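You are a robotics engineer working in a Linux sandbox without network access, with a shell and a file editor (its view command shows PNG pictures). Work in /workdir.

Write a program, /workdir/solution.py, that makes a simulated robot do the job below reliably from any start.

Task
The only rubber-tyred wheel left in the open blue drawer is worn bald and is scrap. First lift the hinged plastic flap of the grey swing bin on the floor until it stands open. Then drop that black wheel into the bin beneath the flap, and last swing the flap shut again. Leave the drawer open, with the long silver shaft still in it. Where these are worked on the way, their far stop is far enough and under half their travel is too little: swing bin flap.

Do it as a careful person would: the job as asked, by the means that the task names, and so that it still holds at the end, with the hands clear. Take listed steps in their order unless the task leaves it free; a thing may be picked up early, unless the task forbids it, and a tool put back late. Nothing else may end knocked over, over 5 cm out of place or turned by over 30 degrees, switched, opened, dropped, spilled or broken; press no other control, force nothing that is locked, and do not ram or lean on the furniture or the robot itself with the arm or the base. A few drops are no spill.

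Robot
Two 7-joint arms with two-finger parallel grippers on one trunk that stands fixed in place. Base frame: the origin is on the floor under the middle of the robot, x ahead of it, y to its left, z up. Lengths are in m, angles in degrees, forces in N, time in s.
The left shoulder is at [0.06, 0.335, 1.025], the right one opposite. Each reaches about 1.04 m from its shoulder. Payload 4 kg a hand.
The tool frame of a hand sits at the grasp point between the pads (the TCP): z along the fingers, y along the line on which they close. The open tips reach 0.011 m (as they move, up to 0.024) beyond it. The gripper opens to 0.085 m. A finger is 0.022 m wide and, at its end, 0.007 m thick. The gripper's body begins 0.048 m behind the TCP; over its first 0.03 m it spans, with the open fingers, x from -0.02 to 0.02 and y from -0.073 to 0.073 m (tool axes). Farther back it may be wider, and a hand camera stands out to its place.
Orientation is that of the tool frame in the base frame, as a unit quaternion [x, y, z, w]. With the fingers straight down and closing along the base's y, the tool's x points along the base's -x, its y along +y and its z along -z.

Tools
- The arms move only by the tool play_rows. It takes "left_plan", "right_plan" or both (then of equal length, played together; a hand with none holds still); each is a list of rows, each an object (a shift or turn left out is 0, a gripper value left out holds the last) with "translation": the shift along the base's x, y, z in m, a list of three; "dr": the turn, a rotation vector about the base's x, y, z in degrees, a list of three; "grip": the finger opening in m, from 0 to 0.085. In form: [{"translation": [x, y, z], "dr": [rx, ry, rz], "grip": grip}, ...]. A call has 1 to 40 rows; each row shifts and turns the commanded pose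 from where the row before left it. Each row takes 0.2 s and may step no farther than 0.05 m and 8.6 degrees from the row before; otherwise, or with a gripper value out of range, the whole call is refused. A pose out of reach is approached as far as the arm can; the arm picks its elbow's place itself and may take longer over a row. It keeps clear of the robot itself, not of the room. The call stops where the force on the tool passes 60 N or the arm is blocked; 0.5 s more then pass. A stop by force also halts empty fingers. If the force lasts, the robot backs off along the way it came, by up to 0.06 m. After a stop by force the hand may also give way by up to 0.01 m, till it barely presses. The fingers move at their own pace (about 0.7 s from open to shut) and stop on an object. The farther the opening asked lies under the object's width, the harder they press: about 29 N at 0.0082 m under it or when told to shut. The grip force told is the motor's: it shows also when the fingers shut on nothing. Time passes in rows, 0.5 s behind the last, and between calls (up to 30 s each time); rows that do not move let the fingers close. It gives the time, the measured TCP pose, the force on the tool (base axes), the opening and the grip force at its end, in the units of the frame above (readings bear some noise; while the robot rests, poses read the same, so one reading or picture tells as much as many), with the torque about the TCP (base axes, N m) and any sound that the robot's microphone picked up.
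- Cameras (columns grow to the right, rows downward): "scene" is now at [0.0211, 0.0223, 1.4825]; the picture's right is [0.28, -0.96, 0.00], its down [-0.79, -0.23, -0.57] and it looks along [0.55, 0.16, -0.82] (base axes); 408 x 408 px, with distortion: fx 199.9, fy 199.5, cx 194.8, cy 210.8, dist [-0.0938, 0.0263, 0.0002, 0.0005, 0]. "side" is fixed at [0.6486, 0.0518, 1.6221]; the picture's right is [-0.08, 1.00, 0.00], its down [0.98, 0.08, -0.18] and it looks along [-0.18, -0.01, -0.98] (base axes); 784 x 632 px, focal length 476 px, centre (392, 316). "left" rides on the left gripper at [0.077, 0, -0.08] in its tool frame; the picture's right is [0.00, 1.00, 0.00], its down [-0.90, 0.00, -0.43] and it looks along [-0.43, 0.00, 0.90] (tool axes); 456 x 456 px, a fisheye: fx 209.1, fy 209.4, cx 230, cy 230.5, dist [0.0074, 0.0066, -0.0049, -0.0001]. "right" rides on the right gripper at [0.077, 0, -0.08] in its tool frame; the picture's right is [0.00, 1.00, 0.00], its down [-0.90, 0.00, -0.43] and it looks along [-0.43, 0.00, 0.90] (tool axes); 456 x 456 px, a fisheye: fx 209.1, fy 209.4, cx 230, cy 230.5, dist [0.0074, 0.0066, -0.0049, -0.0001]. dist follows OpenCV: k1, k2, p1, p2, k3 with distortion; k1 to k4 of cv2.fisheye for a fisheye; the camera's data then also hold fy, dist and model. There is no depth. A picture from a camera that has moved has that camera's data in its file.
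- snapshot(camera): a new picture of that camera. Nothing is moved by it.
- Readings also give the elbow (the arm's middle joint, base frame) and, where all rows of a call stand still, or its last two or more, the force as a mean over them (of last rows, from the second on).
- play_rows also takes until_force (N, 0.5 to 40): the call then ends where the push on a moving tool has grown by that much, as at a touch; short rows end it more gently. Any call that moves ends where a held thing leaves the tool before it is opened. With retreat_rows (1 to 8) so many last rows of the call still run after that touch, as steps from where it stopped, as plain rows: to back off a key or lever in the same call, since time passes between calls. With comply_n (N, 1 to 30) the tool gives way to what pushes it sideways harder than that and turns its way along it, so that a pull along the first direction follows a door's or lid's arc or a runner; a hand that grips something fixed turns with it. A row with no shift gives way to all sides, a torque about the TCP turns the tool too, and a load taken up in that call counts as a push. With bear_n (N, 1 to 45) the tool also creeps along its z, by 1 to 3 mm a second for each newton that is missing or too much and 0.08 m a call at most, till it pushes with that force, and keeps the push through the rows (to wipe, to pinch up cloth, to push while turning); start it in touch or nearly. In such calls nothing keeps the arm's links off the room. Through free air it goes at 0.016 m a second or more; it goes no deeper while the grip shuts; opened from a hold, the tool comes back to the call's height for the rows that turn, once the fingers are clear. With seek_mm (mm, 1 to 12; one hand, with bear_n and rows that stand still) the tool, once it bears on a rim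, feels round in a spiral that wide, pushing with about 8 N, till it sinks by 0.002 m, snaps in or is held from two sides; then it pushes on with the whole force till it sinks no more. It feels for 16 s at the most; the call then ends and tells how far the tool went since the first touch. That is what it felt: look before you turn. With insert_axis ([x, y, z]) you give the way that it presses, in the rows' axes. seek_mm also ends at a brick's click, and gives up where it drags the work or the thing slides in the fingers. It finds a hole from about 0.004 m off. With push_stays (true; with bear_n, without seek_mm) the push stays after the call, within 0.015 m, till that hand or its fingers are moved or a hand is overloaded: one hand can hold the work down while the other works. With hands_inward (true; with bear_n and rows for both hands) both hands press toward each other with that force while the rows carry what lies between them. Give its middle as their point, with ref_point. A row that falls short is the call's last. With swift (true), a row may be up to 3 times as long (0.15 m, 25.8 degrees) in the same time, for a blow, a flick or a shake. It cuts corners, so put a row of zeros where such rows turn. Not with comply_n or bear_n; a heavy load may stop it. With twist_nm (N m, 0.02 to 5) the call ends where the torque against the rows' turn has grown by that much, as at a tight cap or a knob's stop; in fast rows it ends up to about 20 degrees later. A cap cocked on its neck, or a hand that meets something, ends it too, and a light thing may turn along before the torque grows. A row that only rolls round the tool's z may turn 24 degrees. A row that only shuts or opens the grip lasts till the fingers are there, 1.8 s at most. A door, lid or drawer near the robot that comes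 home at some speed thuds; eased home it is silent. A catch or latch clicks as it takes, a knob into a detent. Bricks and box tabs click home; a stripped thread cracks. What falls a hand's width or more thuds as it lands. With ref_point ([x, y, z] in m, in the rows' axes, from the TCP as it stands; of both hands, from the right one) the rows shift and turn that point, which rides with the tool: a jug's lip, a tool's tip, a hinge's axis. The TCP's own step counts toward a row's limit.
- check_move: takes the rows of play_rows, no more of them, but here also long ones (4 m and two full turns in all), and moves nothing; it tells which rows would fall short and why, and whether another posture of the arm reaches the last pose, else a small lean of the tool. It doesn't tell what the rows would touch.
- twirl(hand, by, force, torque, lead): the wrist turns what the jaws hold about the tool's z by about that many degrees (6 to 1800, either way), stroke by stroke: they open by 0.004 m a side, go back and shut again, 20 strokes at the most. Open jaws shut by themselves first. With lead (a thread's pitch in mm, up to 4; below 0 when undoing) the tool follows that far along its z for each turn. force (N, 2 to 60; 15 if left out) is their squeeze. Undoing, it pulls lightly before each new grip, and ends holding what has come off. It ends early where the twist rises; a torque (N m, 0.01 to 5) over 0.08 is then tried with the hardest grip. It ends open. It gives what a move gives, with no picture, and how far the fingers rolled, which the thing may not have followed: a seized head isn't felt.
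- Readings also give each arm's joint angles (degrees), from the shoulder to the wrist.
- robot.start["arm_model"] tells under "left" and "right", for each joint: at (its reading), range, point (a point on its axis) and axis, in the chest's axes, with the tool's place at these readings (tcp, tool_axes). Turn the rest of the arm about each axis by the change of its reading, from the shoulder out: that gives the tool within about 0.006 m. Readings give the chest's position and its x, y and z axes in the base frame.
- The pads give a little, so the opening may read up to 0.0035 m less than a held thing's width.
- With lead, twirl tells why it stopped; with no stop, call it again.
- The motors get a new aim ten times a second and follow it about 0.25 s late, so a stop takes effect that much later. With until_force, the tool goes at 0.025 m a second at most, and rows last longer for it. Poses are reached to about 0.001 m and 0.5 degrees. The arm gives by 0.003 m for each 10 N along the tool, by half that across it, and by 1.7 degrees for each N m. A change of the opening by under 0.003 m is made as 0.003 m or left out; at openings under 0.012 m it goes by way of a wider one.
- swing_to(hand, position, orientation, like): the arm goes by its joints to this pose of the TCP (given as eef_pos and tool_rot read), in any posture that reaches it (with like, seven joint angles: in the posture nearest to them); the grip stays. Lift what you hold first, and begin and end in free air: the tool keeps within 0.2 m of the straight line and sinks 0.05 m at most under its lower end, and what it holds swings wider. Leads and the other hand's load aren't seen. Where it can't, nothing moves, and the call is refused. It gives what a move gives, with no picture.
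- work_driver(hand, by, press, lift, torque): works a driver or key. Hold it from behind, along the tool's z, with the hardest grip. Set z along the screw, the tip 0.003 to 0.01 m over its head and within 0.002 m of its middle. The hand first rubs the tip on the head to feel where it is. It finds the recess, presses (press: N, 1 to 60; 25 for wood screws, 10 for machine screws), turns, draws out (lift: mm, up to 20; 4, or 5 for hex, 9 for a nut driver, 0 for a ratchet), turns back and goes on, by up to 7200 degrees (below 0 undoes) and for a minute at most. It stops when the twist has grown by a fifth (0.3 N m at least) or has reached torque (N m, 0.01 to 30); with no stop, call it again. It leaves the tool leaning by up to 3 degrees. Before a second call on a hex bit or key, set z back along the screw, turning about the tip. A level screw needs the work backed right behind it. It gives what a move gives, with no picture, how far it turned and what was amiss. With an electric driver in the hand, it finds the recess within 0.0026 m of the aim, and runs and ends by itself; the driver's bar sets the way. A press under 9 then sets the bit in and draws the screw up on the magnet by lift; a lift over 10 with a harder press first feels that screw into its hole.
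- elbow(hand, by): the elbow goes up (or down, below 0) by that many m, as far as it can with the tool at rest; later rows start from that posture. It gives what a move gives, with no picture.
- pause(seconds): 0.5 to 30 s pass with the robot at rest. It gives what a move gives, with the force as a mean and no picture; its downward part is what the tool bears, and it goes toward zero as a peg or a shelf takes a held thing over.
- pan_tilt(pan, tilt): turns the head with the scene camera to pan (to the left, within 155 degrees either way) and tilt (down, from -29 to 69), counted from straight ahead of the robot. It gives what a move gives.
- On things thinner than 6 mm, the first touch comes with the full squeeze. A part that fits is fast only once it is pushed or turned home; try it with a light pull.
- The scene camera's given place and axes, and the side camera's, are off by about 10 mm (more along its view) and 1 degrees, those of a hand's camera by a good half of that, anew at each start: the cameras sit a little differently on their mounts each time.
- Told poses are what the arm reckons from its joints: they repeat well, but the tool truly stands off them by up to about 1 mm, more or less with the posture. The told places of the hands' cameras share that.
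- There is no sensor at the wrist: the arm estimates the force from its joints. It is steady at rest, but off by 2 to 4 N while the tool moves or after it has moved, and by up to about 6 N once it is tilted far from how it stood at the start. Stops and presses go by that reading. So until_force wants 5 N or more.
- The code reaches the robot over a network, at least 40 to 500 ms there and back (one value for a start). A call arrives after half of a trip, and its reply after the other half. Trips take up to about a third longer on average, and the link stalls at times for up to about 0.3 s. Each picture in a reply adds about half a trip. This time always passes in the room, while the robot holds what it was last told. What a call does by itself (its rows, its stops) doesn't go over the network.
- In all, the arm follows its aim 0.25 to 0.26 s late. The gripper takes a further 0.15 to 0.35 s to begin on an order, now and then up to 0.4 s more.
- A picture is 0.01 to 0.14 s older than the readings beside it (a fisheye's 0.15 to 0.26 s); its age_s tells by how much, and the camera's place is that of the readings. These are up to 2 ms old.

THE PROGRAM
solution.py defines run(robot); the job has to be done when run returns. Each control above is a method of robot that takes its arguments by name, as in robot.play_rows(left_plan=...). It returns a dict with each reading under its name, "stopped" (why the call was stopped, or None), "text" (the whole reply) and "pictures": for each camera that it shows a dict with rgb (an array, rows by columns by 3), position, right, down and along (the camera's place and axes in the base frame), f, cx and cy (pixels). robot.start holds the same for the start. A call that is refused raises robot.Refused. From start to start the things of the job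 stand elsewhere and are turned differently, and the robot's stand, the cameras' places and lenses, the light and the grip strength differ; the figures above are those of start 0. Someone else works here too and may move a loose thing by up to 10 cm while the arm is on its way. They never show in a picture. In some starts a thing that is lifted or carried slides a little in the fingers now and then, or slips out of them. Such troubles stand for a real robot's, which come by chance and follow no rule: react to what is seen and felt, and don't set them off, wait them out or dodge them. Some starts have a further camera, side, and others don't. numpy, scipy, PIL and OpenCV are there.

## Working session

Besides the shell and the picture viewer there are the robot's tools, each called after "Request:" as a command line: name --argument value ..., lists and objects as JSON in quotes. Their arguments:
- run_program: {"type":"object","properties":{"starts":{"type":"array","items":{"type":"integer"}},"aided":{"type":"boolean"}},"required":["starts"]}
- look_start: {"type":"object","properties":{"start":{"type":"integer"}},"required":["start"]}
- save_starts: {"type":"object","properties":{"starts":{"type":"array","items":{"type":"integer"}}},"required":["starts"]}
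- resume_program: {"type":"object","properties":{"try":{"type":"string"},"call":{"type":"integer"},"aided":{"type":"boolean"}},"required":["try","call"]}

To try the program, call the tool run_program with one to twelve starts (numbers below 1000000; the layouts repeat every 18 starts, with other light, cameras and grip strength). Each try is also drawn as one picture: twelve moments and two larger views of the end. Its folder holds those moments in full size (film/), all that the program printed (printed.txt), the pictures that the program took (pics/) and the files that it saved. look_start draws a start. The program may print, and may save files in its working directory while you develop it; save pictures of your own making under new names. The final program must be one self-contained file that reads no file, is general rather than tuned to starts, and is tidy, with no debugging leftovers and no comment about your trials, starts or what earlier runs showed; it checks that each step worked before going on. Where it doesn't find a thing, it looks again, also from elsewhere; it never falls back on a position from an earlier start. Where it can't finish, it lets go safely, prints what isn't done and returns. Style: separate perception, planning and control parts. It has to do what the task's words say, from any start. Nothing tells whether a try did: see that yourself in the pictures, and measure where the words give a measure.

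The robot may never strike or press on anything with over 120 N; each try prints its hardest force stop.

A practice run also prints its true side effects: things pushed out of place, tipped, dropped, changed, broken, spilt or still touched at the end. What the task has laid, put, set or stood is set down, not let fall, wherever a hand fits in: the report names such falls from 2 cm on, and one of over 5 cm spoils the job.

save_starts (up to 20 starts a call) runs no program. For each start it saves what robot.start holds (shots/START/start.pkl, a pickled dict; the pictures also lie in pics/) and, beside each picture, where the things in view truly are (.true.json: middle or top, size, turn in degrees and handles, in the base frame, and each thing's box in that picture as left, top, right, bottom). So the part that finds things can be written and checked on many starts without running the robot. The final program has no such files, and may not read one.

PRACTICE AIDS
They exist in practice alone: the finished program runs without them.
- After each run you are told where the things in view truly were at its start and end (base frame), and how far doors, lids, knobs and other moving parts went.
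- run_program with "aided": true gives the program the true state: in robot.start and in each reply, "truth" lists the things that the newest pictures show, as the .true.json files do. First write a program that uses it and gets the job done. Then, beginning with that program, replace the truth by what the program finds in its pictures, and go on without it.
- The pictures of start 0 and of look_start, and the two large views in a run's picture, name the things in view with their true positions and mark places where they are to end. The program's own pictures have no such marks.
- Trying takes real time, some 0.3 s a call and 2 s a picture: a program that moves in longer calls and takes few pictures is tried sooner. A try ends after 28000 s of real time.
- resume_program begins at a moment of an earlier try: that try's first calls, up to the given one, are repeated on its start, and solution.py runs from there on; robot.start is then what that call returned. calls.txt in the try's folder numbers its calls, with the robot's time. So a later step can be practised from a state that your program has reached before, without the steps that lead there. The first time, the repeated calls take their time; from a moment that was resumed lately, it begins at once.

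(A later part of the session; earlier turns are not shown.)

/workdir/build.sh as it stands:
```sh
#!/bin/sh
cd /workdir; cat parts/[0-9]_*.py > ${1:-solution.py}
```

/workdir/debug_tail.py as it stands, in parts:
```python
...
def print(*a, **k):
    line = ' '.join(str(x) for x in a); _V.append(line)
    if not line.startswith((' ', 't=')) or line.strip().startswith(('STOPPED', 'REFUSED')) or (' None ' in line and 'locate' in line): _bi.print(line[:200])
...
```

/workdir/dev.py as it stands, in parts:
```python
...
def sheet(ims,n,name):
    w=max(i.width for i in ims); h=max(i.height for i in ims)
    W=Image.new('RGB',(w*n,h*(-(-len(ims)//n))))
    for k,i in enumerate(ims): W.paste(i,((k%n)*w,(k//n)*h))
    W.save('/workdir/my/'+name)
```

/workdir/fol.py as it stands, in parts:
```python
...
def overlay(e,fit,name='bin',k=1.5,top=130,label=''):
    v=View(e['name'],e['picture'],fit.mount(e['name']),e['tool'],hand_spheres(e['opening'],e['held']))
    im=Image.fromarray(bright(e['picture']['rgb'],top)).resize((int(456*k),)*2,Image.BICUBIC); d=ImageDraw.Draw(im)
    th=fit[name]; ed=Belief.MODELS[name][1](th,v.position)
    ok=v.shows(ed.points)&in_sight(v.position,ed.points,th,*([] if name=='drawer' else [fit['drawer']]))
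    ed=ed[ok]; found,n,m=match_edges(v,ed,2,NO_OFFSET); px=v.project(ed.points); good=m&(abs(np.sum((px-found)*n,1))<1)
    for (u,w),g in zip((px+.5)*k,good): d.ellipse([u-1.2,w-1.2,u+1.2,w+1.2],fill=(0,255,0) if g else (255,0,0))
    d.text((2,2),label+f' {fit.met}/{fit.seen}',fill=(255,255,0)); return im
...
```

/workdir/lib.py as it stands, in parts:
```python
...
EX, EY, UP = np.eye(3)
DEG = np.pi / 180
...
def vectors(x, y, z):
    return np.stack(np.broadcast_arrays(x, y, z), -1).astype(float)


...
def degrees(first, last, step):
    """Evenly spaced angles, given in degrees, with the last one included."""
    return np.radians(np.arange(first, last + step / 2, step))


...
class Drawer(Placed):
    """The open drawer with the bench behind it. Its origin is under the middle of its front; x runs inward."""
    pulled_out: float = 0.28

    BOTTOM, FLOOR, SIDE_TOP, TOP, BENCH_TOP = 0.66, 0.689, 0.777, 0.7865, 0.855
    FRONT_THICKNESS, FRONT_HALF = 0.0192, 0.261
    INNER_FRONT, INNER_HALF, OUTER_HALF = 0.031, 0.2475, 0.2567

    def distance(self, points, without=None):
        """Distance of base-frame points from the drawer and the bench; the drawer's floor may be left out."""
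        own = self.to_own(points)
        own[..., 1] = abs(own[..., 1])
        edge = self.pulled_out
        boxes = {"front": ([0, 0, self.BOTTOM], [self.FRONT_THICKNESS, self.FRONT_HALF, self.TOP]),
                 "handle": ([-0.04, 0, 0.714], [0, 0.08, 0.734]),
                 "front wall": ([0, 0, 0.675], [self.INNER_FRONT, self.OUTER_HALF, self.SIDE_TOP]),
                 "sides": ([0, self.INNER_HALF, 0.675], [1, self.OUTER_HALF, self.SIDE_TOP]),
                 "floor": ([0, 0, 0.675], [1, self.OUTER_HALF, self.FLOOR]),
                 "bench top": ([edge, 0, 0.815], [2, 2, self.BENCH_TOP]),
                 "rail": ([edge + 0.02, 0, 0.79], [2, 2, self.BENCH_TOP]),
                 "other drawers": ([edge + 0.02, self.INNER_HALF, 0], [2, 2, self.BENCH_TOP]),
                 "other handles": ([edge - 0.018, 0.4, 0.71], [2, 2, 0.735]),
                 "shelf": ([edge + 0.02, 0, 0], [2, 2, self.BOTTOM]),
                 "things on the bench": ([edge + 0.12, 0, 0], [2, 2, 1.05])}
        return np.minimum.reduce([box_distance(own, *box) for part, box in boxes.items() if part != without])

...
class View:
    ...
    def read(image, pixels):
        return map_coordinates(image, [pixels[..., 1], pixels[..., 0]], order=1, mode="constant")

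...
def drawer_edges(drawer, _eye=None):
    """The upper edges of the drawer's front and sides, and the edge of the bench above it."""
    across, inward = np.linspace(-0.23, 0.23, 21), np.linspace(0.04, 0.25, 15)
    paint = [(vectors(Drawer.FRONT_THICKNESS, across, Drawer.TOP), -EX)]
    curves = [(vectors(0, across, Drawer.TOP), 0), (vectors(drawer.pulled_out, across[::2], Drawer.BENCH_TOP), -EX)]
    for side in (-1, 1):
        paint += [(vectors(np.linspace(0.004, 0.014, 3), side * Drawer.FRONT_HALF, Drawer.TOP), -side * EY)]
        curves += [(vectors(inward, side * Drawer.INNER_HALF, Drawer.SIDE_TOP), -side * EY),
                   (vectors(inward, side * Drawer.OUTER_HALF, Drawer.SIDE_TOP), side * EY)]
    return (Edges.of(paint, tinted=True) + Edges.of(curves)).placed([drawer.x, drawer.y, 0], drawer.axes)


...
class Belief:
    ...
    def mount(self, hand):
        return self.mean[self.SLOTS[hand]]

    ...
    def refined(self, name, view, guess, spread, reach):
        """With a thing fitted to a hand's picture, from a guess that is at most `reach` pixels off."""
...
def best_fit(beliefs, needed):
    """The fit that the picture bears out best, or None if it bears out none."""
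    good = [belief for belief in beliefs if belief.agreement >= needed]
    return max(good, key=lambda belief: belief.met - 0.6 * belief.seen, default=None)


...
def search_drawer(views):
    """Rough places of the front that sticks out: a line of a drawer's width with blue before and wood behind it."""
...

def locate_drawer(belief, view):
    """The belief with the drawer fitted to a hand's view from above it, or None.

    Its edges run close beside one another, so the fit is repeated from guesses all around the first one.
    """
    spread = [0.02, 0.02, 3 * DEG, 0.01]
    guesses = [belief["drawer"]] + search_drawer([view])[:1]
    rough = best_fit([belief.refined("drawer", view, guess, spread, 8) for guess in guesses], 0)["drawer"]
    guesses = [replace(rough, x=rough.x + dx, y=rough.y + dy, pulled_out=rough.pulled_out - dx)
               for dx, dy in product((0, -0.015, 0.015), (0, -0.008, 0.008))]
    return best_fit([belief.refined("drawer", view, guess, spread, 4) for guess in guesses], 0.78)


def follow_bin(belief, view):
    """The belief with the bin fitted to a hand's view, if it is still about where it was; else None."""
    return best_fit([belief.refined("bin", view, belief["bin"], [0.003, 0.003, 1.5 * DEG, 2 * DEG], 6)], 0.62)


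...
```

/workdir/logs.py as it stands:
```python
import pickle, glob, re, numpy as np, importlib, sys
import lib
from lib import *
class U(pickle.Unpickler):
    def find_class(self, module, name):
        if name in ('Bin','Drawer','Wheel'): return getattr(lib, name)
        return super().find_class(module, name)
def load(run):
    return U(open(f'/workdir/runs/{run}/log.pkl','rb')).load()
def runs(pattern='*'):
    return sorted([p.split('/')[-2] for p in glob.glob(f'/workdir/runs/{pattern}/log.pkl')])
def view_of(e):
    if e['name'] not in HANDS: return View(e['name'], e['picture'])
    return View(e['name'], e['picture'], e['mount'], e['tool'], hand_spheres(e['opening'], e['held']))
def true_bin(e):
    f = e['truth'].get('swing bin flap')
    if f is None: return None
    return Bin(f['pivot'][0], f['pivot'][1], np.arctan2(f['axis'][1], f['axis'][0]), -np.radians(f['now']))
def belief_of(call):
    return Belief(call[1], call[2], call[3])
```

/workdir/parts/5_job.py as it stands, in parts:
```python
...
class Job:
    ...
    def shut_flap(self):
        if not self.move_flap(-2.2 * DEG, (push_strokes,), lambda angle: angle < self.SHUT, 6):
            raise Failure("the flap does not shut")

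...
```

```bash
cd /workdir && sed -i 's/-2.2 \* DEG/-2.5 * DEG/' parts/5_job.py && head -8 runs/014_start1001/verbose.txt | cut -c1-170 && cat > t1001.py <<'EOF'
from fol import *
L=load('014_start1001'); e=L[3]; c=e['calls'][0]; b=belief_of(c); v=view_of(e)
print(b['drawer'], search_drawer([v]), b.mount('right'), b.known)
gs=[b["drawer"]] + search_drawer([v])[:1]
fs=[b.refined("drawer", v, g, [0.02, 0.02, 3 * DEG, 0.01], 8) for g in gs]
print([f['drawer'] for f in fs])
sheet([overlay(e,b,'drawer',top=200)]+[overlay(e,f,'drawer',top=200) for f in fs],3,'t1001.png')
EOF
python t1001.py
```

```text
t=0.0 cpu=2 approach Plan(right,None,op=0.085,cost=0.20,p=[ 0.675 -0.183  0.979],lean=14,q=[ 12.  38.  -6.  67.  10.  62. -36.],goal=None)
  locate_drawer[3] None 0.9s
t=27.2 cpu=4 approach Plan(left,None,op=0.085,cost=0.54,p=[ 0.686 -0.066  0.961],lean=30,q=[ 21.  49.  -7.  56. -19.  54. -19.],goal=None)
  locate_drawer[4] Drawer(0.5930,-0.1945,-0.1,0.280) 104/111 1.0s
t=40.8 cpu=7 approach Plan(left,None,op=0.085,cost=0.07,p=[0.653 0.231 0.724],lean=9,q=[ 13.  55.   6.  84.  -8.  32. -18.],goal=None)
    path left 3 len 28
  locate_bin[5] Bin(0.7033,0.2232,89.9,a=-0.1) 153/162 0.5s
  tab evidence 2.03
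Drawer(x=np.float64(0.6150000000000004), y=np.float64(-0.18999999999999928), yaw=np.float64(-0.03490658503988659), pulled_out=np.float64(0.28)) [Drawer(x=np.float64(0.5950000000000004), y=np.float64(-0.2949999999999994), yaw=np.float64(0.0), pulled_out=0.28)] [ 0.00553385  0.00367258 -0.00385574  0.0020503   0.0014354   0.00187224] frozenset({'drawer', 'right', 'left'})
[Drawer(x=np.float64(0.6144362318895509), y=np.float64(-0.19178462872700539), yaw=np.float64(-0.005758907019945076), pulled_out=np.float64(0.2882099820893317)), Drawer(x=np.float64(0.5912883359047455), y=np.float64(-0.30794735705305964), yaw=np.float64(-0.004457072974796829), pulled_out=np.float64(0.27858653097020364))]
```

View /workdir/my/t1001.png

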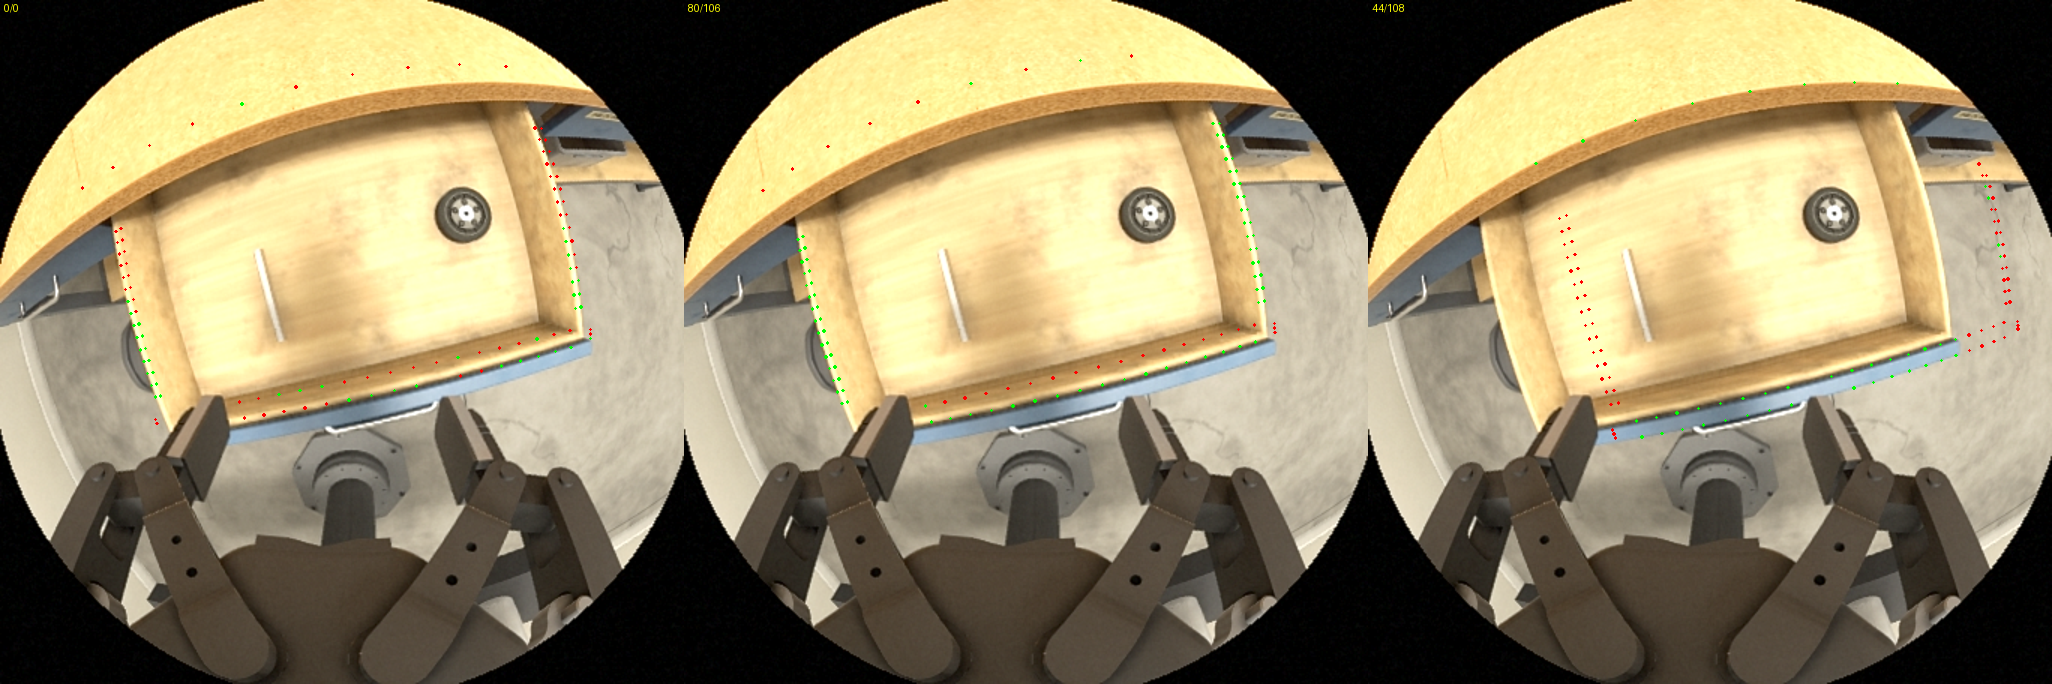

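```bash
cd /workdir && python - <<'EOF'
p='parts/2_perception.py'; s=open(p).read()
a=s.index('def locate_drawer'); b=s.index('def follow_bin')
s=s[:a]+'''def locate_drawer(belief, view):
    """The belief with the drawer fitted to a hand's view from above it, or None.

    Its edges run close beside one another, so the fit is begun from several guesses: first in depth, then sideways.
    """
    spread = [0.02, 0.02, 3 * DEG, 0.01]
    guesses = [replace(place, x=place.x + shift) for place in [belief["drawer"]] + search_drawer([view])[:1]
               for shift in (0, -0.015, 0.015, -0.03, 0.03)]
    rough = best_fit([belief.refined("drawer", view, guess, spread, 8) for guess in guesses], 0)["drawer"]
    guesses = [replace(rough, y=rough.y + shift) for shift in (0, -0.01, 0.01, -0.02, 0.02)]
    return best_fit([belief.refined("drawer", view, guess, spread, 4) for guess in guesses], 0.84)


'''+s[b:]
open(p,'w').write(s)
EOF
./build.sh lib.py; cat > drw4.py <<'EOF'
from logs import *
R=[]
for r in runs(sys.argv[1]):
    for k,e in enumerate(load(r)):
        for c in e.get('calls',[]):
            if c[0]=='locate_drawer':
                f=locate_drawer(belief_of(c),view_of(e))
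                if f is None: print(r,k,None); continue
                d=f['drawer']; R.append([f.agreement,((d.x-.591+.025)%.05-.025)*1e3,((d.y+.095+.025)%.05-.025)*1e3,np.degrees(d.yaw),(d.pulled_out-.28)*1e3])
np.set_printoptions(precision=2,suppress=True,linewidth=200)
print(len(R)); print(np.percentile(R,[0,5,50,95,100],axis=0))
EOF
(python drw4.py '01[0-2]*' & python drw4.py '01[34]*'; python drw4.py '00[6-9]*'; wait)
```

```text
41
[[  0.93  -1.38  -2.04  -0.45 -23.99]
 [  0.95  -0.69  -1.75  -0.3  -23.37]
 [  0.99   1.01   0.24  -0.03  -0.06]
 [  1.     2.27   1.91   0.31   1.96]
 [  1.     3.11   5.62   0.34   2.42]]
012_start41 3 None
75
[[  0.89  -1.81  -2.7   -0.5  -23.81]
 [  0.94  -0.59  -1.57  -0.25 -22.26]
 [  0.97   1.16  -0.01   0.04   0.14]
 [  1.     2.46   2.05   0.36   1.46]
 [  1.     3.04   3.27   0.56   2.68]]
41
[[  0.93  -0.64  -2.97  -0.33 -22.18]
 [  0.93  -0.48  -2.62  -0.29 -21.48]
 [  0.97   1.16   0.15  -0.06   0.12]
 [  1.     2.48   1.48   0.19   1.07]
 [  1.     2.78   2.03   0.33   2.04]]
```

```bash
cd /workdir && python - <<'EOF'
def rep(a,b,cnt=1):
    global s
    assert s.count(a)==cnt,(a,s.count(a))
    s=s.replace(a,b)
p='parts/1_shapes.py'; s=open(p).read()
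rep('''    BOTTOM, FLOOR, SIDE_TOP, TOP, BENCH_TOP = 0.66, 0.689, 0.777, 0.7865, 0.855
''','''    BOTTOM, FLOOR, SIDE_TOP, TOP = 0.66, 0.689, 0.777, 0.7865
    BENCH_UNDERSIDE, BENCH_TOP = 0.815, 0.855
''')
rep('[edge, 0, 0.815]','[edge, 0, self.BENCH_UNDERSIDE]')
open(p,'w').write(s)
p='parts/2_perception.py'; s=open(p).read()
rep('''    curves = [(vectors(0, across, Drawer.TOP), 0), (vectors(drawer.pulled_out, across[::2], Drawer.BENCH_TOP), -EX)]
''','''    curves = [(vectors(0, across, Drawer.TOP), 0),
              (vectors(drawer.pulled_out, across[::2], Drawer.BENCH_TOP), -EX),
              (vectors(drawer.pulled_out, across[::2], Drawer.BENCH_UNDERSIDE), 0)]
''')
rep("and the edge of the bench above it.","and the edges of the bench top above it.")
open(p,'w').write(s)
EOF
./build.sh lib.py; (python drw4.py '01[0-2]*' & python drw4.py '01[34]*'; python drw4.py '00[6-9]*'; wait)
```

```text
41
[[  0.86  -1.49  -2.54  -0.46 -23.57]
 [  0.88  -0.76  -1.77  -0.32 -22.36]
 [  0.92   1.01   0.07  -0.01 -18.3 ]
 [  0.96   2.26   1.88   0.29   6.01]
 [  0.97   3.18   6.29   0.32   7.29]]
012_start41 3 None
75
[[  0.84  -1.83  -2.71  -0.47 -22.87]
 [  0.87  -0.7   -2.15  -0.25 -22.41]
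 [  0.92   1.09   0.06   0.04 -20.56]
 [  0.97   2.49   2.2    0.36   4.76]
 [  0.97   3.13   3.75   0.55   7.11]]
41
[[  0.86  -0.55  -3.25  -0.33 -22.9 ]
 [  0.88  -0.48  -2.73  -0.3  -22.32]
 [  0.91   1.14   0.11  -0.07 -20.63]
 [  0.96   2.52   1.24   0.17   4.11]
 [  0.97   2.82   2.28   0.33   7.31]]
```

```bash
cd /workdir && for z in 0.822 0.826; do sed "s/BENCH_UNDERSIDE, BENCH_TOP = 0.815/BENCH_UNDERSIDE, BENCH_TOP = $z/" lib.py > /tmp/lib_$z.py; mkdir -p /tmp/v$z; cp /tmp/lib_$z.py /tmp/v$z/lib.py; cp logs.py drw4.py /tmp/v$z/; (cd /tmp/v$z; python drw4.py '01[34]*' | sed "s/^/$z /") & done; wait
```

```text
0.822 41
0.822 [[ 0.95 -1.22 -1.75 -0.43 -1.05]
0.822  [ 0.95 -0.56 -1.54 -0.3  -0.94]
0.822  [ 0.99  1.13  0.39 -0.02  0.1 ]
0.822  [ 1.    2.37  1.82  0.33  1.15]
0.822  [ 1.    3.22  4.38  0.35  1.34]]
0.826 41
0.826 [[  0.87  -1.29  -2.33  -0.47 -23.4 ]
0.826  [  0.9   -0.7   -1.67  -0.32 -21.8 ]
0.826  [  0.92   1.06   0.22  -0.03  -3.59]
0.826  [  0.97   2.33   2.85   0.32  -2.19]
0.826  [  0.97   3.13   6.49   0.39  -1.04]]
```

```bash
cd /workdir && sed -i 's/BENCH_UNDERSIDE, BENCH_TOP = 0.815/BENCH_UNDERSIDE, BENCH_TOP = 0.822/' parts/1_shapes.py && ./build.sh lib.py; (python drw4.py '01[0-2]*' & python drw4.py '00[6-9]*'; wait); cat > t41.py <<'EOF'
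from fol import *
L=load('012_start41'); e=L[3]; c=e['calls'][0]; b=belief_of(c); v=view_of(e)
print(b['drawer'], search_drawer([v]), b.mount('right'), b.known)
sheet([overlay(e,b,'drawer',top=200)],1,'t41.png')
EOF
python t41.py
```

```text
41
[[ 0.92 -0.51 -2.79 -0.33 -0.87]
 [ 0.95 -0.34 -1.97 -0.28 -0.8 ]
 [ 0.97  1.17  0.28 -0.06  0.01]
 [ 1.    2.52  1.67  0.2   0.6 ]
 [ 1.    2.88  2.02  0.35  1.35]]
012_start41 3 None
75
[[ 0.9  -1.68 -2.53 -0.51 -1.25]
 [ 0.94 -0.55 -1.37 -0.25 -1.03]
 [ 0.98  1.3   0.2   0.05  0.1 ]
 [ 1.    2.62  2.12  0.38  0.87]
 [ 1.    3.11  3.35  0.57  1.71]]
Drawer(x=np.float64(0.6000000000000004), y=np.float64(-0.10999999999999921), yaw=np.float64(0.03490658503988659), pulled_out=np.float64(0.28)) [] [0.00019765 0.0078969  0.00192561 0.00061991 0.00269114 0.00421486] frozenset({'drawer', 'right', 'left'})
```

```bash
cd /workdir && python - <<'EOF'
def rep(a,b,cnt=1):
    global s
    assert s.count(a)==cnt,(a,s.count(a))
    s=s.replace(a,b)
p='parts/2_perception.py'; s=open(p).read()
rep('for shift in (0, -0.015, 0.015, -0.03, 0.03)]','for shift in np.linspace(-0.03, 0.03, 5)]')
rep('for shift in (0, -0.01, 0.01, -0.02, 0.02)]','for shift in np.linspace(-0.04, 0.04, 9)]')
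open(p,'w').write(s)
EOF
./build.sh lib.py; (python drw4.py '01[0-2]*' & python drw4.py '01[34]*'; wait); sed -n '1,/def plan_pick/p' parts/5_job.py
```

```text
41
[[ 0.95 -1.29 -2.04 -0.43 -1.05]
 [ 0.95 -0.54 -1.73 -0.3  -0.94]
 [ 0.99  1.13  0.31 -0.02  0.07]
 [ 1.    2.43  1.83  0.32  1.15]
 [ 1.    3.22  4.38  0.36  1.39]]
76
[[ 0.9  -1.71 -2.56 -0.51 -1.2 ]
 [ 0.93 -0.55 -1.57 -0.25 -1.01]
 [ 0.98  1.31  0.11  0.06  0.11]
 [ 1.    2.64  2.12  0.38  0.92]
 [ 1.    3.11  3.35  0.58  1.64]]
# ======================================================================================================================
# The job
# ======================================================================================================================

def other(hand):
    return HANDS[1 - HANDS.index(hand)]


class Job:
    """Looks, plans and moves in turn, and checks each step in a new picture or by the fingers' opening."""
    WIDE_OPEN, OPEN_ENOUGH, SHUT = 56.5 * DEG, 53 * DEG, 1.5 * DEG
    TAB_GRIP, WHEEL_GRIP = 0.067, 0.055
    FLAP_ANGLES = degrees(0, 60, 10)
    RELAY_COST = 4.0                                # of setting the wheel down again for the other hand to take

    def __init__(self, robot):
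        self.body, self.belief = Body(robot), Belief.blank()
        self.shaft = NO_SPHERES
        self.held = dict.fromkeys(HANDS)            # where a hand holds the wheel's centre, in its tool frame
        self.rot_when_flat = None                   # the tool's axes when it took the wheel
        self.samples = {}                           # one view of each hand's camera, to plan looks with
        self.rng = np.random.default_rng(0)

    # Moving --------------------------------------------------------------------------------------------------------

    def scene(self, hand, other_rests=True):
        arm = self.body.arms[other(hand)]
        posture = arm.resting_posture() if other_rests else self.body.posture(arm.hand)
        other_arm = np.column_stack(arm.spheres(posture, hand_spheres(FULL_OPENING)[FINGER_SPHERES::2]))
        return Scene(self.belief["drawer"], self.belief["bin"], self.shaft, other_arm)

    def plan(self, hand, strokes):
        return best_plan(self.body.arms[hand], self.scene(hand), strokes, self.body.posture(hand))

    def travel(self, hand, goal):
        """Takes the arm to a posture through free air. Ends early, with False, where it loses the wheel."""
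        spheres = hand_spheres(self.body.opening(hand), self.held[hand])
        for margin in (0.05, 0.04, 0.03, 0.02):
            if abs(self.body.posture(hand) - goal).max() < 1 * DEG:
                return True
            route = Route(self.body.arms[hand], self.scene(hand, False), spheres, self.body.posture(hand), goal, margin)
            path = route.find(self.rng)
            arrived = path is not None and self.body.swing(hand, path)
            if self.has_lost_wheel(hand):
                return False
            if arrived:
                return True
        raise Failure(f"the {hand} arm finds no free way")

    def rest(self, hand):
        self.travel(hand, self.body.arms[hand].resting_posture())

    def approach(self, plan):
        """Takes the hand to the start of a plan, with the other arm out of the way and the fingers set."""
        hand, opening = plan.hand, plan.strokes.opening
        self.rest(other(hand))
        if self.held[hand] is not None:
            return self.travel(hand, plan.posture)
        self.body.grip(hand, min(opening, self.body.opening(hand)))
        self.travel(hand, plan.posture)
        self.body.grip(hand, opening)
        return True

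    def has_lost_wheel(self, hand):
        """Whether the fingers have just closed on nothing where the wheel was."""
        if self.held[hand] is None or self.body.opening(hand) > self.WHEEL_GRIP + 0.004:
            return False
        print("The wheel slipped out of the fingers.")
        self.held[hand] = None
        return True

    # Looking -------------------------------------------------------------------------------------------------------

    def view(self, camera, picture=None):
        """A view from a camera. A hand's camera is calibrated by the first picture that shows its open fingers well."""
        picture = self.body.picture(camera) if picture is None else picture
        if camera not in HANDS:
            return View(camera, picture)
        tool, opening = self.body.pose(camera), self.body.opening(camera)
        spheres = hand_spheres(opening, self.held[camera])
        if camera not in self.belief.known and opening > FULL_OPENING - 0.001:
            calibrated = self.belief.calibrated(View(camera, picture, self.belief.mount(camera), tool))
            self.belief = best_fit([calibrated], 0.65) or self.belief
        view = View(camera, picture, self.belief.mount(camera), tool, spheres)
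        self.samples.setdefault(camera, view)
        return view

    def overviews(self, first):
        """Sets of views of the room: the `first`, then ever new ones from the head and from the raised hands."""
        yield first
        for pan, hand in ((0, "left"), (40, "left"), (-40, "right")):
            self.rest(hand)
            self.rest(other(hand))
            self.body.turn_head(pan, 55)
            views = [self.view("scene")]
            self.travel(hand, self.body.arms[hand].resting_posture() * [abs(pan) / 100, 1, 1, 1, 1, 1, 1])
            yield views + [self.view(hand)]

    def looks(self, marks, distance, count, hands=HANDS):
        """Views of the marks, each from a new place. A hand that holds the wheel does the looking itself."""
        eyes = []
        for _ in range(count):
            free = [hand for hand in HANDS if self.held[hand] is not None] or hands
            plan = cheapest(self.plan(hand, look_strokes(self.samples[hand], self.scene(hand), marks, distance, eyes,
                                                         self.held[hand])) for hand in free)
            if plan is None:
                return
            self.approach(plan)
            view = self.view(plan.hand)
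            eyes.append(view.position)
            yield view

    def drawer_looks(self, count):
        drawer = self.belief["drawer"]
        floor = vectors(*grid(np.linspace(0.06, 0.26, 4), np.linspace(-0.21, 0.21, 5)), Drawer.FLOOR + 0.015)
        front = vectors(0.01, np.linspace(-0.26, 0.26, 5), Drawer.TOP + 0.002)
        return self.looks(drawer.to_base(np.vstack([floor, front])), 0.36, count)

    def bin_looks(self, count):
        bin_ = self.belief["bin"]
        tabs = [tab_points(side, np.linspace(-0.045, 0.045, 5), 0.01) for side in (bin_, bin_.half_turned())]
        return self.looks(np.vstack([bin_edges(bin_).points[::4], *tabs]), 0.36, count)

    def find_drawer(self, first_views):
        for views in self.overviews(first_views):
            for guess in search_drawer(views)[:1]:
                self.belief = self.belief.assuming("drawer", astuple(guess), 0.03)
                for view in self.drawer_looks(2):
                    if fit := locate_drawer(self.belief, view):
                        self.belief = fit
                        return
        raise Failure("the open drawer is not to be seen")

    def find_bin(self, first_views):
        """Finds the shut bin, and then the side of its flap that has the tab."""
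        for views in self.overviews(first_views):
            for guess in search_bin([view.without(self.belief["drawer"]) for view in views])[:2]:
                self.belief = self.belief.assuming("bin", astuple(guess), 0.03)
                if lead := self.weigh_tab_sides():
                    bin_ = self.belief["bin"] if lead > 0 else self.belief["bin"].half_turned()
                    self.belief = self.belief.assuming("bin", astuple(bin_), 0.002)
                    return
        raise Failure("the bin and the tab of its flap are not to be seen")

    def weigh_tab_sides(self):
        """Looks at the shut bin. Above 0 if its tab is where it is believed to be, below 0 if not, 0 if it's unseen."""
        lead = 0.0
        for view in self.bin_looks(4):
            if fit := locate_bin(self.belief, view):
                self.belief, bin_, drawer = fit, fit["bin"], fit["drawer"]
                lead += tab_evidence(view, bin_, drawer) - tab_evidence(view, bin_.half_turned(), drawer)
                if abs(lead) > 1.5:
                    break
        return lead

    def inspect_bin(self, expected):
        """Finds where the bin stands now and how far its flap is up. Where it has moved, a second look has to agree."""
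        self.belief = self.belief.assuming("bin", astuple(replace(self.belief["bin"], angle=expected)), 0.01)
        for _ in range(4):
            before = self.belief["bin"]
            fits = (locate_bin(self.belief, view, self.FLAP_ANGLES) for view in self.bin_looks(4))
            if (fit := next(filter(None, fits), None)) is None:
                break
            self.belief = fit
            if fit["bin"].is_near(replace(before, angle=fit["bin"].angle), 0.015):
                return
        raise Failure("the bin is not to be seen any more")

    def find_wheel(self):
        """Finds the wheel and the shaft in the drawer. Returns whether the wheel is there."""
        for view in self.drawer_looks(3):
            self.belief = locate_drawer(self.belief, view) or self.belief
            if fit := locate_wheel(self.belief, view):
                self.belief, self.shaft = fit, find_shaft(view, fit["drawer"], fit["wheel"])
                return True
        return False

    def settle_on_bin(self, plan, blind):
        """From the start of a plan: the plan put right by a close look, or None if the bin is not where it was."""
        before, fit = self.belief["bin"], follow_bin(self.belief, self.view(plan.hand))
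        if fit is None:
            return plan if blind else None
        self.belief = fit
        return plan.carried(before, fit["bin"]) if fit["bin"].is_near(before, 0.01) else None

    # The flap ------------------------------------------------------------------------------------------------------

    def plan_swing(self, goal, families):
        """The cheapest stroke to the goal or, where the drawer leaves no room for one, to a stage on the way."""
        bin_, best = self.belief["bin"], None
        way = goal - bin_.angle
        for share, surcharge in ((1, 0), (0.7, 1.5), (0.5, 2), (0.4, 2.5), (0.25, 3.5)):
            for family in families:
                if (best is None or best.cost > surcharge + 1.2) and (share == 1 or share * abs(way) > 10 * DEG):
                    strokes = family(bin_, bin_.angle + share * way)
                    strokes.cost = strokes.cost + surcharge
                    best = cheapest([best] + [self.plan(hand, strokes) for hand in HANDS])
        return best

    def swing_flap(self, plan):
        """Runs a stroke from its first pose. Returns whether the fingers got hold of the flap and went all the way."""
        body, hand, pinch = self.body, plan.hand, plan.strokes.opening > 0
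        reached = body.follow(hand, plan.position[:3], plan.rot[:3], 0.005, touch=9)
        if reached and pinch:
            body.grip(hand, self.TAB_GRIP)
            reached = body.opening(hand) > self.TAB_GRIP + 0.003
        eased = np.r_[[0.005] * (SWING_STEPS - 2), 0.0006]
        done = reached and body.follow(hand, plan.position[3:-2], plan.rot[3:-2], eased, touch=14)
        body.grip(hand, plan.strokes.opening)
        if not (done and body.follow(hand, plan.position[-2:], plan.rot[-2:], 0.008)):
            body.back_off(hand)
        return done

    def move_flap(self, goal, families, is_there, attempts):
        """Swings the flap toward `goal` till a look shows that it `is_there`. Returns whether it is."""
        blind = False
        for _ in range(attempts):
            before = self.belief["bin"]
            plan = None if is_there(before.angle) else self.plan_swing(goal, families)
            if plan is None:
                break
            self.approach(plan)
            plan = self.settle_on_bin(plan, blind)
            swung = plan is not None and self.swing_flap(plan)
            self.inspect_bin(np.clip(plan.strokes.flap[-1], 0, Bin.TRAVEL) if swung else before.angle)
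            blind = plan is None and self.belief["bin"].is_near(before)
        return is_there(self.belief["bin"].angle)

    def open_flap(self):
        families = (pinch_strokes, hook_strokes, lip_strokes)
        self.move_flap(Bin.TRAVEL + 2 * DEG, families, lambda angle: angle > self.WIDE_OPEN, 6)
        if self.belief["bin"].angle < self.OPEN_ENOUGH:
            raise Failure("the flap does not stand open")

    def shut_flap(self):
        if not self.move_flap(-2.5 * DEG, (push_strokes,), lambda angle: angle < self.SHUT, 6):
            raise Failure("the flap does not shut")

    # The wheel -----------------------------------------------------------------------------------------------------

    def plan_pick(self):
```

```bash
cd /workdir && cat build.sh && wc -l parts/*.py && cat parts/5_job.py
```

```text
#!/bin/sh
cd /workdir; cat parts/[0-9]_*.py > ${1:-solution.py}
   78 parts/0_head.py
  228 parts/1_shapes.py
  459 parts/2_perception.py
  409 parts/3_planning.py
   84 parts/4_control.py
  374 parts/5_job.py
 1632 total
# ======================================================================================================================
# The job
# ======================================================================================================================

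def other(hand):
    return HANDS[1 - HANDS.index(hand)]


class Job:
    """Looks, plans and moves in turn, and checks each step in a new picture or by the fingers' opening."""
    WIDE_OPEN, OPEN_ENOUGH, SHUT = 56.5 * DEG, 53 * DEG, 1.5 * DEG
    TAB_GRIP, WHEEL_GRIP = 0.067, 0.055
    FLAP_ANGLES = degrees(0, 60, 10)
    RELAY_COST = 4.0                                # of setting the wheel down again for the other hand to take

    def __init__(self, robot):
        self.body, self.belief = Body(robot), Belief.blank()
        self.shaft = NO_SPHERES
        self.held = dict.fromkeys(HANDS)            # where a hand holds the wheel's centre, in its tool frame
        self.rot_when_flat = None                   # the tool's axes when it took the wheel
        self.samples = {}                           # one view of each hand's camera, to plan looks with
        self.rng = np.random.default_rng(0)

    # Moving --------------------------------------------------------------------------------------------------------

    def scene(self, hand, other_rests=True):
        arm = self.body.arms[other(hand)]
        posture = arm.resting_posture() if other_rests else self.body.posture(arm.hand)
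        other_arm = np.column_stack(arm.spheres(posture, hand_spheres(FULL_OPENING)[FINGER_SPHERES::2]))
        return Scene(self.belief["drawer"], self.belief["bin"], self.shaft, other_arm)

    def plan(self, hand, strokes):
        return best_plan(self.body.arms[hand], self.scene(hand), strokes, self.body.posture(hand))

    def travel(self, hand, goal):
        """Takes the arm to a posture through free air. Ends early, with False, where it loses the wheel."""
        spheres = hand_spheres(self.body.opening(hand), self.held[hand])
        for margin in (0.05, 0.04, 0.03, 0.02):
            if abs(self.body.posture(hand) - goal).max() < 1 * DEG:
                return True
            route = Route(self.body.arms[hand], self.scene(hand, False), spheres, self.body.posture(hand), goal, margin)
            path = route.find(self.rng)
            arrived = path is not None and self.body.swing(hand, path)
            if self.has_lost_wheel(hand):
                return False
            if arrived:
                return True
        raise Failure(f"the {hand} arm finds no free way")

    def rest(self, hand):
        self.travel(hand, self.body.arms[hand].resting_posture())

    def approach(self, plan):
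        """Takes the hand to the start of a plan, with the other arm out of the way and the fingers set."""
        hand, opening = plan.hand, plan.strokes.opening
        self.rest(other(hand))
        if self.held[hand] is not None:
            return self.travel(hand, plan.posture)
        self.body.grip(hand, min(opening, self.body.opening(hand)))
        self.travel(hand, plan.posture)
        self.body.grip(hand, opening)
        return True

    def has_lost_wheel(self, hand):
        """Whether the fingers have just closed on nothing where the wheel was."""
        if self.held[hand] is None or self.body.opening(hand) > self.WHEEL_GRIP + 0.004:
            return False
        print("The wheel slipped out of the fingers.")
        self.held[hand] = None
        return True

    # Looking -------------------------------------------------------------------------------------------------------

    def view(self, camera, picture=None):
        """A view from a camera. A hand's camera is calibrated by the first picture that shows its open fingers well."""
        picture = self.body.picture(camera) if picture is None else picture
        if camera not in HANDS:
            return View(camera, picture)
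        tool, opening = self.body.pose(camera), self.body.opening(camera)
        spheres = hand_spheres(opening, self.held[camera])
        if camera not in self.belief.known and opening > FULL_OPENING - 0.001:
            calibrated = self.belief.calibrated(View(camera, picture, self.belief.mount(camera), tool))
            self.belief = best_fit([calibrated], 0.65) or self.belief
        view = View(camera, picture, self.belief.mount(camera), tool, spheres)
        self.samples.setdefault(camera, view)
        return view

    def overviews(self, first):
        """Sets of views of the room: the `first`, then ever new ones from the head and from the raised hands."""
        yield first
        for pan, hand in ((0, "left"), (40, "left"), (-40, "right")):
            self.rest(hand)
            self.rest(other(hand))
            self.body.turn_head(pan, 55)
            views = [self.view("scene")]
            self.travel(hand, self.body.arms[hand].resting_posture() * [abs(pan) / 100, 1, 1, 1, 1, 1, 1])
            yield views + [self.view(hand)]

    def looks(self, marks, distance, count, hands=HANDS):
        """Views of the marks, each from a new place. A hand that holds the wheel does the looking itself."""
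        eyes = []
        for _ in range(count):
            free = [hand for hand in HANDS if self.held[hand] is not None] or hands
            plan = cheapest(self.plan(hand, look_strokes(self.samples[hand], self.scene(hand), marks, distance, eyes,
                                                         self.held[hand])) for hand in free)
            if plan is None:
                return
            self.approach(plan)
            view = self.view(plan.hand)
            eyes.append(view.position)
            yield view

    def drawer_looks(self, count):
        drawer = self.belief["drawer"]
        floor = vectors(*grid(np.linspace(0.06, 0.26, 4), np.linspace(-0.21, 0.21, 5)), Drawer.FLOOR + 0.015)
        front = vectors(0.01, np.linspace(-0.26, 0.26, 5), Drawer.TOP + 0.002)
        return self.looks(drawer.to_base(np.vstack([floor, front])), 0.36, count)

    def bin_looks(self, count):
        bin_ = self.belief["bin"]
        tabs = [tab_points(side, np.linspace(-0.045, 0.045, 5), 0.01) for side in (bin_, bin_.half_turned())]
        return self.looks(np.vstack([bin_edges(bin_).points[::4], *tabs]), 0.36, count)

    def find_drawer(self, first_views):
        for views in self.overviews(first_views):
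            for guess in search_drawer(views)[:1]:
                self.belief = self.belief.assuming("drawer", astuple(guess), 0.03)
                for view in self.drawer_looks(2):
                    if fit := locate_drawer(self.belief, view):
                        self.belief = fit
                        return
        raise Failure("the open drawer is not to be seen")

    def find_bin(self, first_views):
        """Finds the shut bin, and then the side of its flap that has the tab."""
        for views in self.overviews(first_views):
            for guess in search_bin([view.without(self.belief["drawer"]) for view in views])[:2]:
                self.belief = self.belief.assuming("bin", astuple(guess), 0.03)
                if lead := self.weigh_tab_sides():
                    bin_ = self.belief["bin"] if lead > 0 else self.belief["bin"].half_turned()
                    self.belief = self.belief.assuming("bin", astuple(bin_), 0.002)
                    return
        raise Failure("the bin and the tab of its flap are not to be seen")

    def weigh_tab_sides(self):
        """Looks at the shut bin. Above 0 if its tab is where it is believed to be, below 0 if not, 0 if it's unseen."""
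        lead = 0.0
        for view in self.bin_looks(4):
            if fit := locate_bin(self.belief, view):
                self.belief, bin_, drawer = fit, fit["bin"], fit["drawer"]
                lead += tab_evidence(view, bin_, drawer) - tab_evidence(view, bin_.half_turned(), drawer)
                if abs(lead) > 1.5:
                    break
        return lead

    def inspect_bin(self, expected):
        """Finds where the bin stands now and how far its flap is up. Where it has moved, a second look has to agree."""
        self.belief = self.belief.assuming("bin", astuple(replace(self.belief["bin"], angle=expected)), 0.01)
        for _ in range(4):
            before = self.belief["bin"]
            fits = (locate_bin(self.belief, view, self.FLAP_ANGLES) for view in self.bin_looks(4))
            if (fit := next(filter(None, fits), None)) is None:
                break
            self.belief = fit
            if fit["bin"].is_near(replace(before, angle=fit["bin"].angle), 0.015):
                return
        raise Failure("the bin is not to be seen any more")

    def find_wheel(self):
        """Finds the wheel and the shaft in the drawer. Returns whether the wheel is there."""
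        for view in self.drawer_looks(3):
            self.belief = locate_drawer(self.belief, view) or self.belief
            if fit := locate_wheel(self.belief, view):
                self.belief, self.shaft = fit, find_shaft(view, fit["drawer"], fit["wheel"])
                return True
        return False

    def settle_on_bin(self, plan, blind):
        """From the start of a plan: the plan put right by a close look, or None if the bin is not where it was."""
        before, fit = self.belief["bin"], follow_bin(self.belief, self.view(plan.hand))
        if fit is None:
            return plan if blind else None
        self.belief = fit
        return plan.carried(before, fit["bin"]) if fit["bin"].is_near(before, 0.01) else None

    # The flap ------------------------------------------------------------------------------------------------------

    def plan_swing(self, goal, families):
        """The cheapest stroke to the goal or, where the drawer leaves no room for one, to a stage on the way."""
        bin_, best = self.belief["bin"], None
        way = goal - bin_.angle
        for share, surcharge in ((1, 0), (0.7, 1.5), (0.5, 2), (0.4, 2.5), (0.25, 3.5)):
            for family in families:
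                if (best is None or best.cost > surcharge + 1.2) and (share == 1 or share * abs(way) > 10 * DEG):
                    strokes = family(bin_, bin_.angle + share * way)
                    strokes.cost = strokes.cost + surcharge
                    best = cheapest([best] + [self.plan(hand, strokes) for hand in HANDS])
        return best

    def swing_flap(self, plan):
        """Runs a stroke from its first pose. Returns whether the fingers got hold of the flap and went all the way."""
        body, hand, pinch = self.body, plan.hand, plan.strokes.opening > 0
        reached = body.follow(hand, plan.position[:3], plan.rot[:3], 0.005, touch=9)
        if reached and pinch:
            body.grip(hand, self.TAB_GRIP)
            reached = body.opening(hand) > self.TAB_GRIP + 0.003
        eased = np.r_[[0.005] * (SWING_STEPS - 2), 0.0006]
        done = reached and body.follow(hand, plan.position[3:-2], plan.rot[3:-2], eased, touch=14)
        body.grip(hand, plan.strokes.opening)
        if not (done and body.follow(hand, plan.position[-2:], plan.rot[-2:], 0.008)):
            body.back_off(hand)
        return done

    def move_flap(self, goal, families, is_there, attempts):
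        """Swings the flap toward `goal` till a look shows that it `is_there`. Returns whether it is."""
        blind = False
        for _ in range(attempts):
            before = self.belief["bin"]
            plan = None if is_there(before.angle) else self.plan_swing(goal, families)
            if plan is None:
                break
            self.approach(plan)
            plan = self.settle_on_bin(plan, blind)
            swung = plan is not None and self.swing_flap(plan)
            self.inspect_bin(np.clip(plan.strokes.flap[-1], 0, Bin.TRAVEL) if swung else before.angle)
            blind = plan is None and self.belief["bin"].is_near(before)
        return is_there(self.belief["bin"].angle)

    def open_flap(self):
        families = (pinch_strokes, hook_strokes, lip_strokes)
        self.move_flap(Bin.TRAVEL + 2 * DEG, families, lambda angle: angle > self.WIDE_OPEN, 6)
        if self.belief["bin"].angle < self.OPEN_ENOUGH:
            raise Failure("the flap does not stand open")

    def shut_flap(self):
        if not self.move_flap(-2.5 * DEG, (push_strokes,), lambda angle: angle < self.SHUT, 6):
            raise Failure("the flap does not shut")

    # The wheel -----------------------------------------------------------------------------------------------------

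    def plan_pick(self):
        """The pick with the cheapest way to the bin; a hand that can't reach the bin pays for the other one's help."""
        wheel, plans = self.belief["wheel"], []
        for hand in HANDS:
            if pick := self.plan(hand, pick_strokes(wheel)):
                drop = self.plan(hand, drop_strokes(self.belief["bin"], pick.in_tool(wheel.centre)))
                plans.append(replace(pick, cost=pick.cost + min(drop.cost if drop else np.inf, self.RELAY_COST)))
        if not plans:
            raise Failure("no hand can reach the wheel")
        return cheapest(plans)

    def pick_wheel(self):
        """Goes to the wheel, following it by close looks if it moves, and takes it. Returns the hand, or None."""
        for _ in range(3):
            before, plan = self.belief["wheel"], self.plan_pick()
            self.approach(plan)
            if (fit := locate_wheel(self.belief, self.view(plan.hand))) is None:
                break
            self.belief, shift = fit, fit["wheel"].centre - before.centre
            if np.linalg.norm(shift) < 0.006:
                return self.take_wheel(replace(plan, position=plan.position + shift))
        return None

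    def take_wheel(self, plan):
        """Grips the wheel and lifts it. Returns the hand if the fingers stand as wide as the wheel, else None."""
        body, hand = self.body, plan.hand
        if body.follow(hand, plan.position[:3], plan.rot[:3], 0.005, touch=8):
            body.grip(hand, self.WHEEL_GRIP)
            if abs(body.opening(hand) - 2 * Wheel.RADIUS) < 0.006:
                self.held[hand] = plan.in_tool(self.belief["wheel"].centre)
                self.rot_when_flat = plan.rot[2]
            else:
                body.grip(hand, FULL_OPENING)
        body.follow(hand, plan.position[3:], plan.rot[3:], 0.01)
        self.has_lost_wheel(hand)
        return None if self.held[hand] is None else hand

    def lay_wheel(self, hand):
        """Sets the wheel down on a free spot in the drawer; if it can, on one where the other hand can take it."""
        spots = [Wheel(*self.belief["drawer"].to_base([x, y, 0])[:2])
                 for x, y in product((0.13, 0.18), np.linspace(-0.17, 0.17, 6))]
        free = [spot for spot in spots if sphere_distance(spot.centre, self.shaft) > Wheel.RADIUS + 0.015]
        plans = []
        for spot in free + [self.belief["wheel"]]:
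            if plan := self.plan(hand, lay_strokes(spot, self.held[hand], self.rot_when_flat)):
                onward = self.plan(other(hand), pick_strokes(spot))
                plans.append(replace(plan, cost=plan.cost + (onward.cost if onward else 20)))
        plan = cheapest(plans)
        if plan is None:
            raise Failure("there is no spot to set the wheel down on")
        if self.approach(plan):
            self.body.follow(hand, plan.position[:3], plan.rot[:3], 0.005, touch=7)
            self.held[hand] = None
            self.body.grip(hand, FULL_OPENING)
            self.body.follow(hand, plan.position[3:], plan.rot[3:], 0.01)

    def release_wheel(self, plan):
        """Lowers the wheel into the bin's mouth and lets go. Returns whether it was heard to land."""
        body, hand, thuds = self.body, plan.hand, self.body.thuds
        lowered = body.follow(hand, plan.position, plan.rot, 0.01, touch=8)
        if not self.has_lost_wheel(hand) and lowered:
            self.held[hand] = None
            body.grip(hand, FULL_OPENING)
        body.wait(1.0)
        body.follow(hand, plan.position[:1], plan.rot[:1], 0.015)
        return self.held[hand] is None and body.thuds > thuds

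    def drop_wheel(self, hand):
        """Lets the wheel fall into the bin. Returns whether it did; if not, the hand is empty all the same."""
        blind = False
        for _ in range(3):
            before = self.belief["bin"]
            plan = self.plan(hand, drop_strokes(before, self.held[hand]))
            if plan is None or plan.cost > self.RELAY_COST + 1 or before.angle < self.OPEN_ENOUGH:
                break
            if not self.approach(plan):
                return False
            plan = self.settle_on_bin(plan, blind)
            if plan is not None and self.release_wheel(plan):
                return True
            self.inspect_bin(before.angle)
            if self.held[hand] is None:
                return False
            blind = plan is None and self.belief["bin"].is_near(before)
        self.lay_wheel(hand)
        return False

    def bin_wheel(self):
        for _ in range(10):
            if not self.find_wheel():
                if self.rot_when_flat is None:
                    raise Failure("the wheel is not to be seen in the drawer")
                raise Doubt("the wheel has left the fingers, and is neither known to be in the bin nor in the drawer")
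            hand = self.pick_wheel()
            if hand is not None and self.drop_wheel(hand):
                self.inspect_bin(self.belief["bin"].angle)
                return
            if self.belief["bin"].angle < self.OPEN_ENOUGH:
                self.open_flap()
        raise Failure("the wheel does not get into the bin")

    # Beginning and end ---------------------------------------------------------------------------------------------

    def get_bearings(self):
        pictures = self.body.readings["pictures"]
        views = [self.view(camera, pictures.get(camera)) for camera in ("scene",) + HANDS]
        self.find_drawer(views)
        self.find_bin(views)

    def clear_hands(self):
        """Sets down what a hand still holds, and takes both arms away."""
        for hand in sorted(HANDS, key=lambda hand: self.held[hand] is None):
            if self.held[hand] is not None:
                self.lay_wheel(hand)
            self.rest(hand)


def run(robot):
    job = Job(robot)
    steps = [("find the drawer and the bin", job.get_bearings), ("lift the flap open", job.open_flap),
             ("drop the wheel into the bin", job.bin_wheel), ("swing the flap shut", job.shut_flap)]
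    for done, (name, step) in enumerate(steps):
        try:
            step()
            print(f"Done: {name}.")
        except Doubt as reason:
            print(f"Perhaps not done: {name}, as {reason}.")
        except (Failure, robot.Refused) as reason:
            print(f"Stopped, as {reason}. Not done: {'; '.join(name for name, _ in steps[done:])}.")
            break
    try:
        job.clear_hands()
    except (Failure, robot.Refused) as reason:
        print(f"The arms stay where they are, as {reason}.")
```

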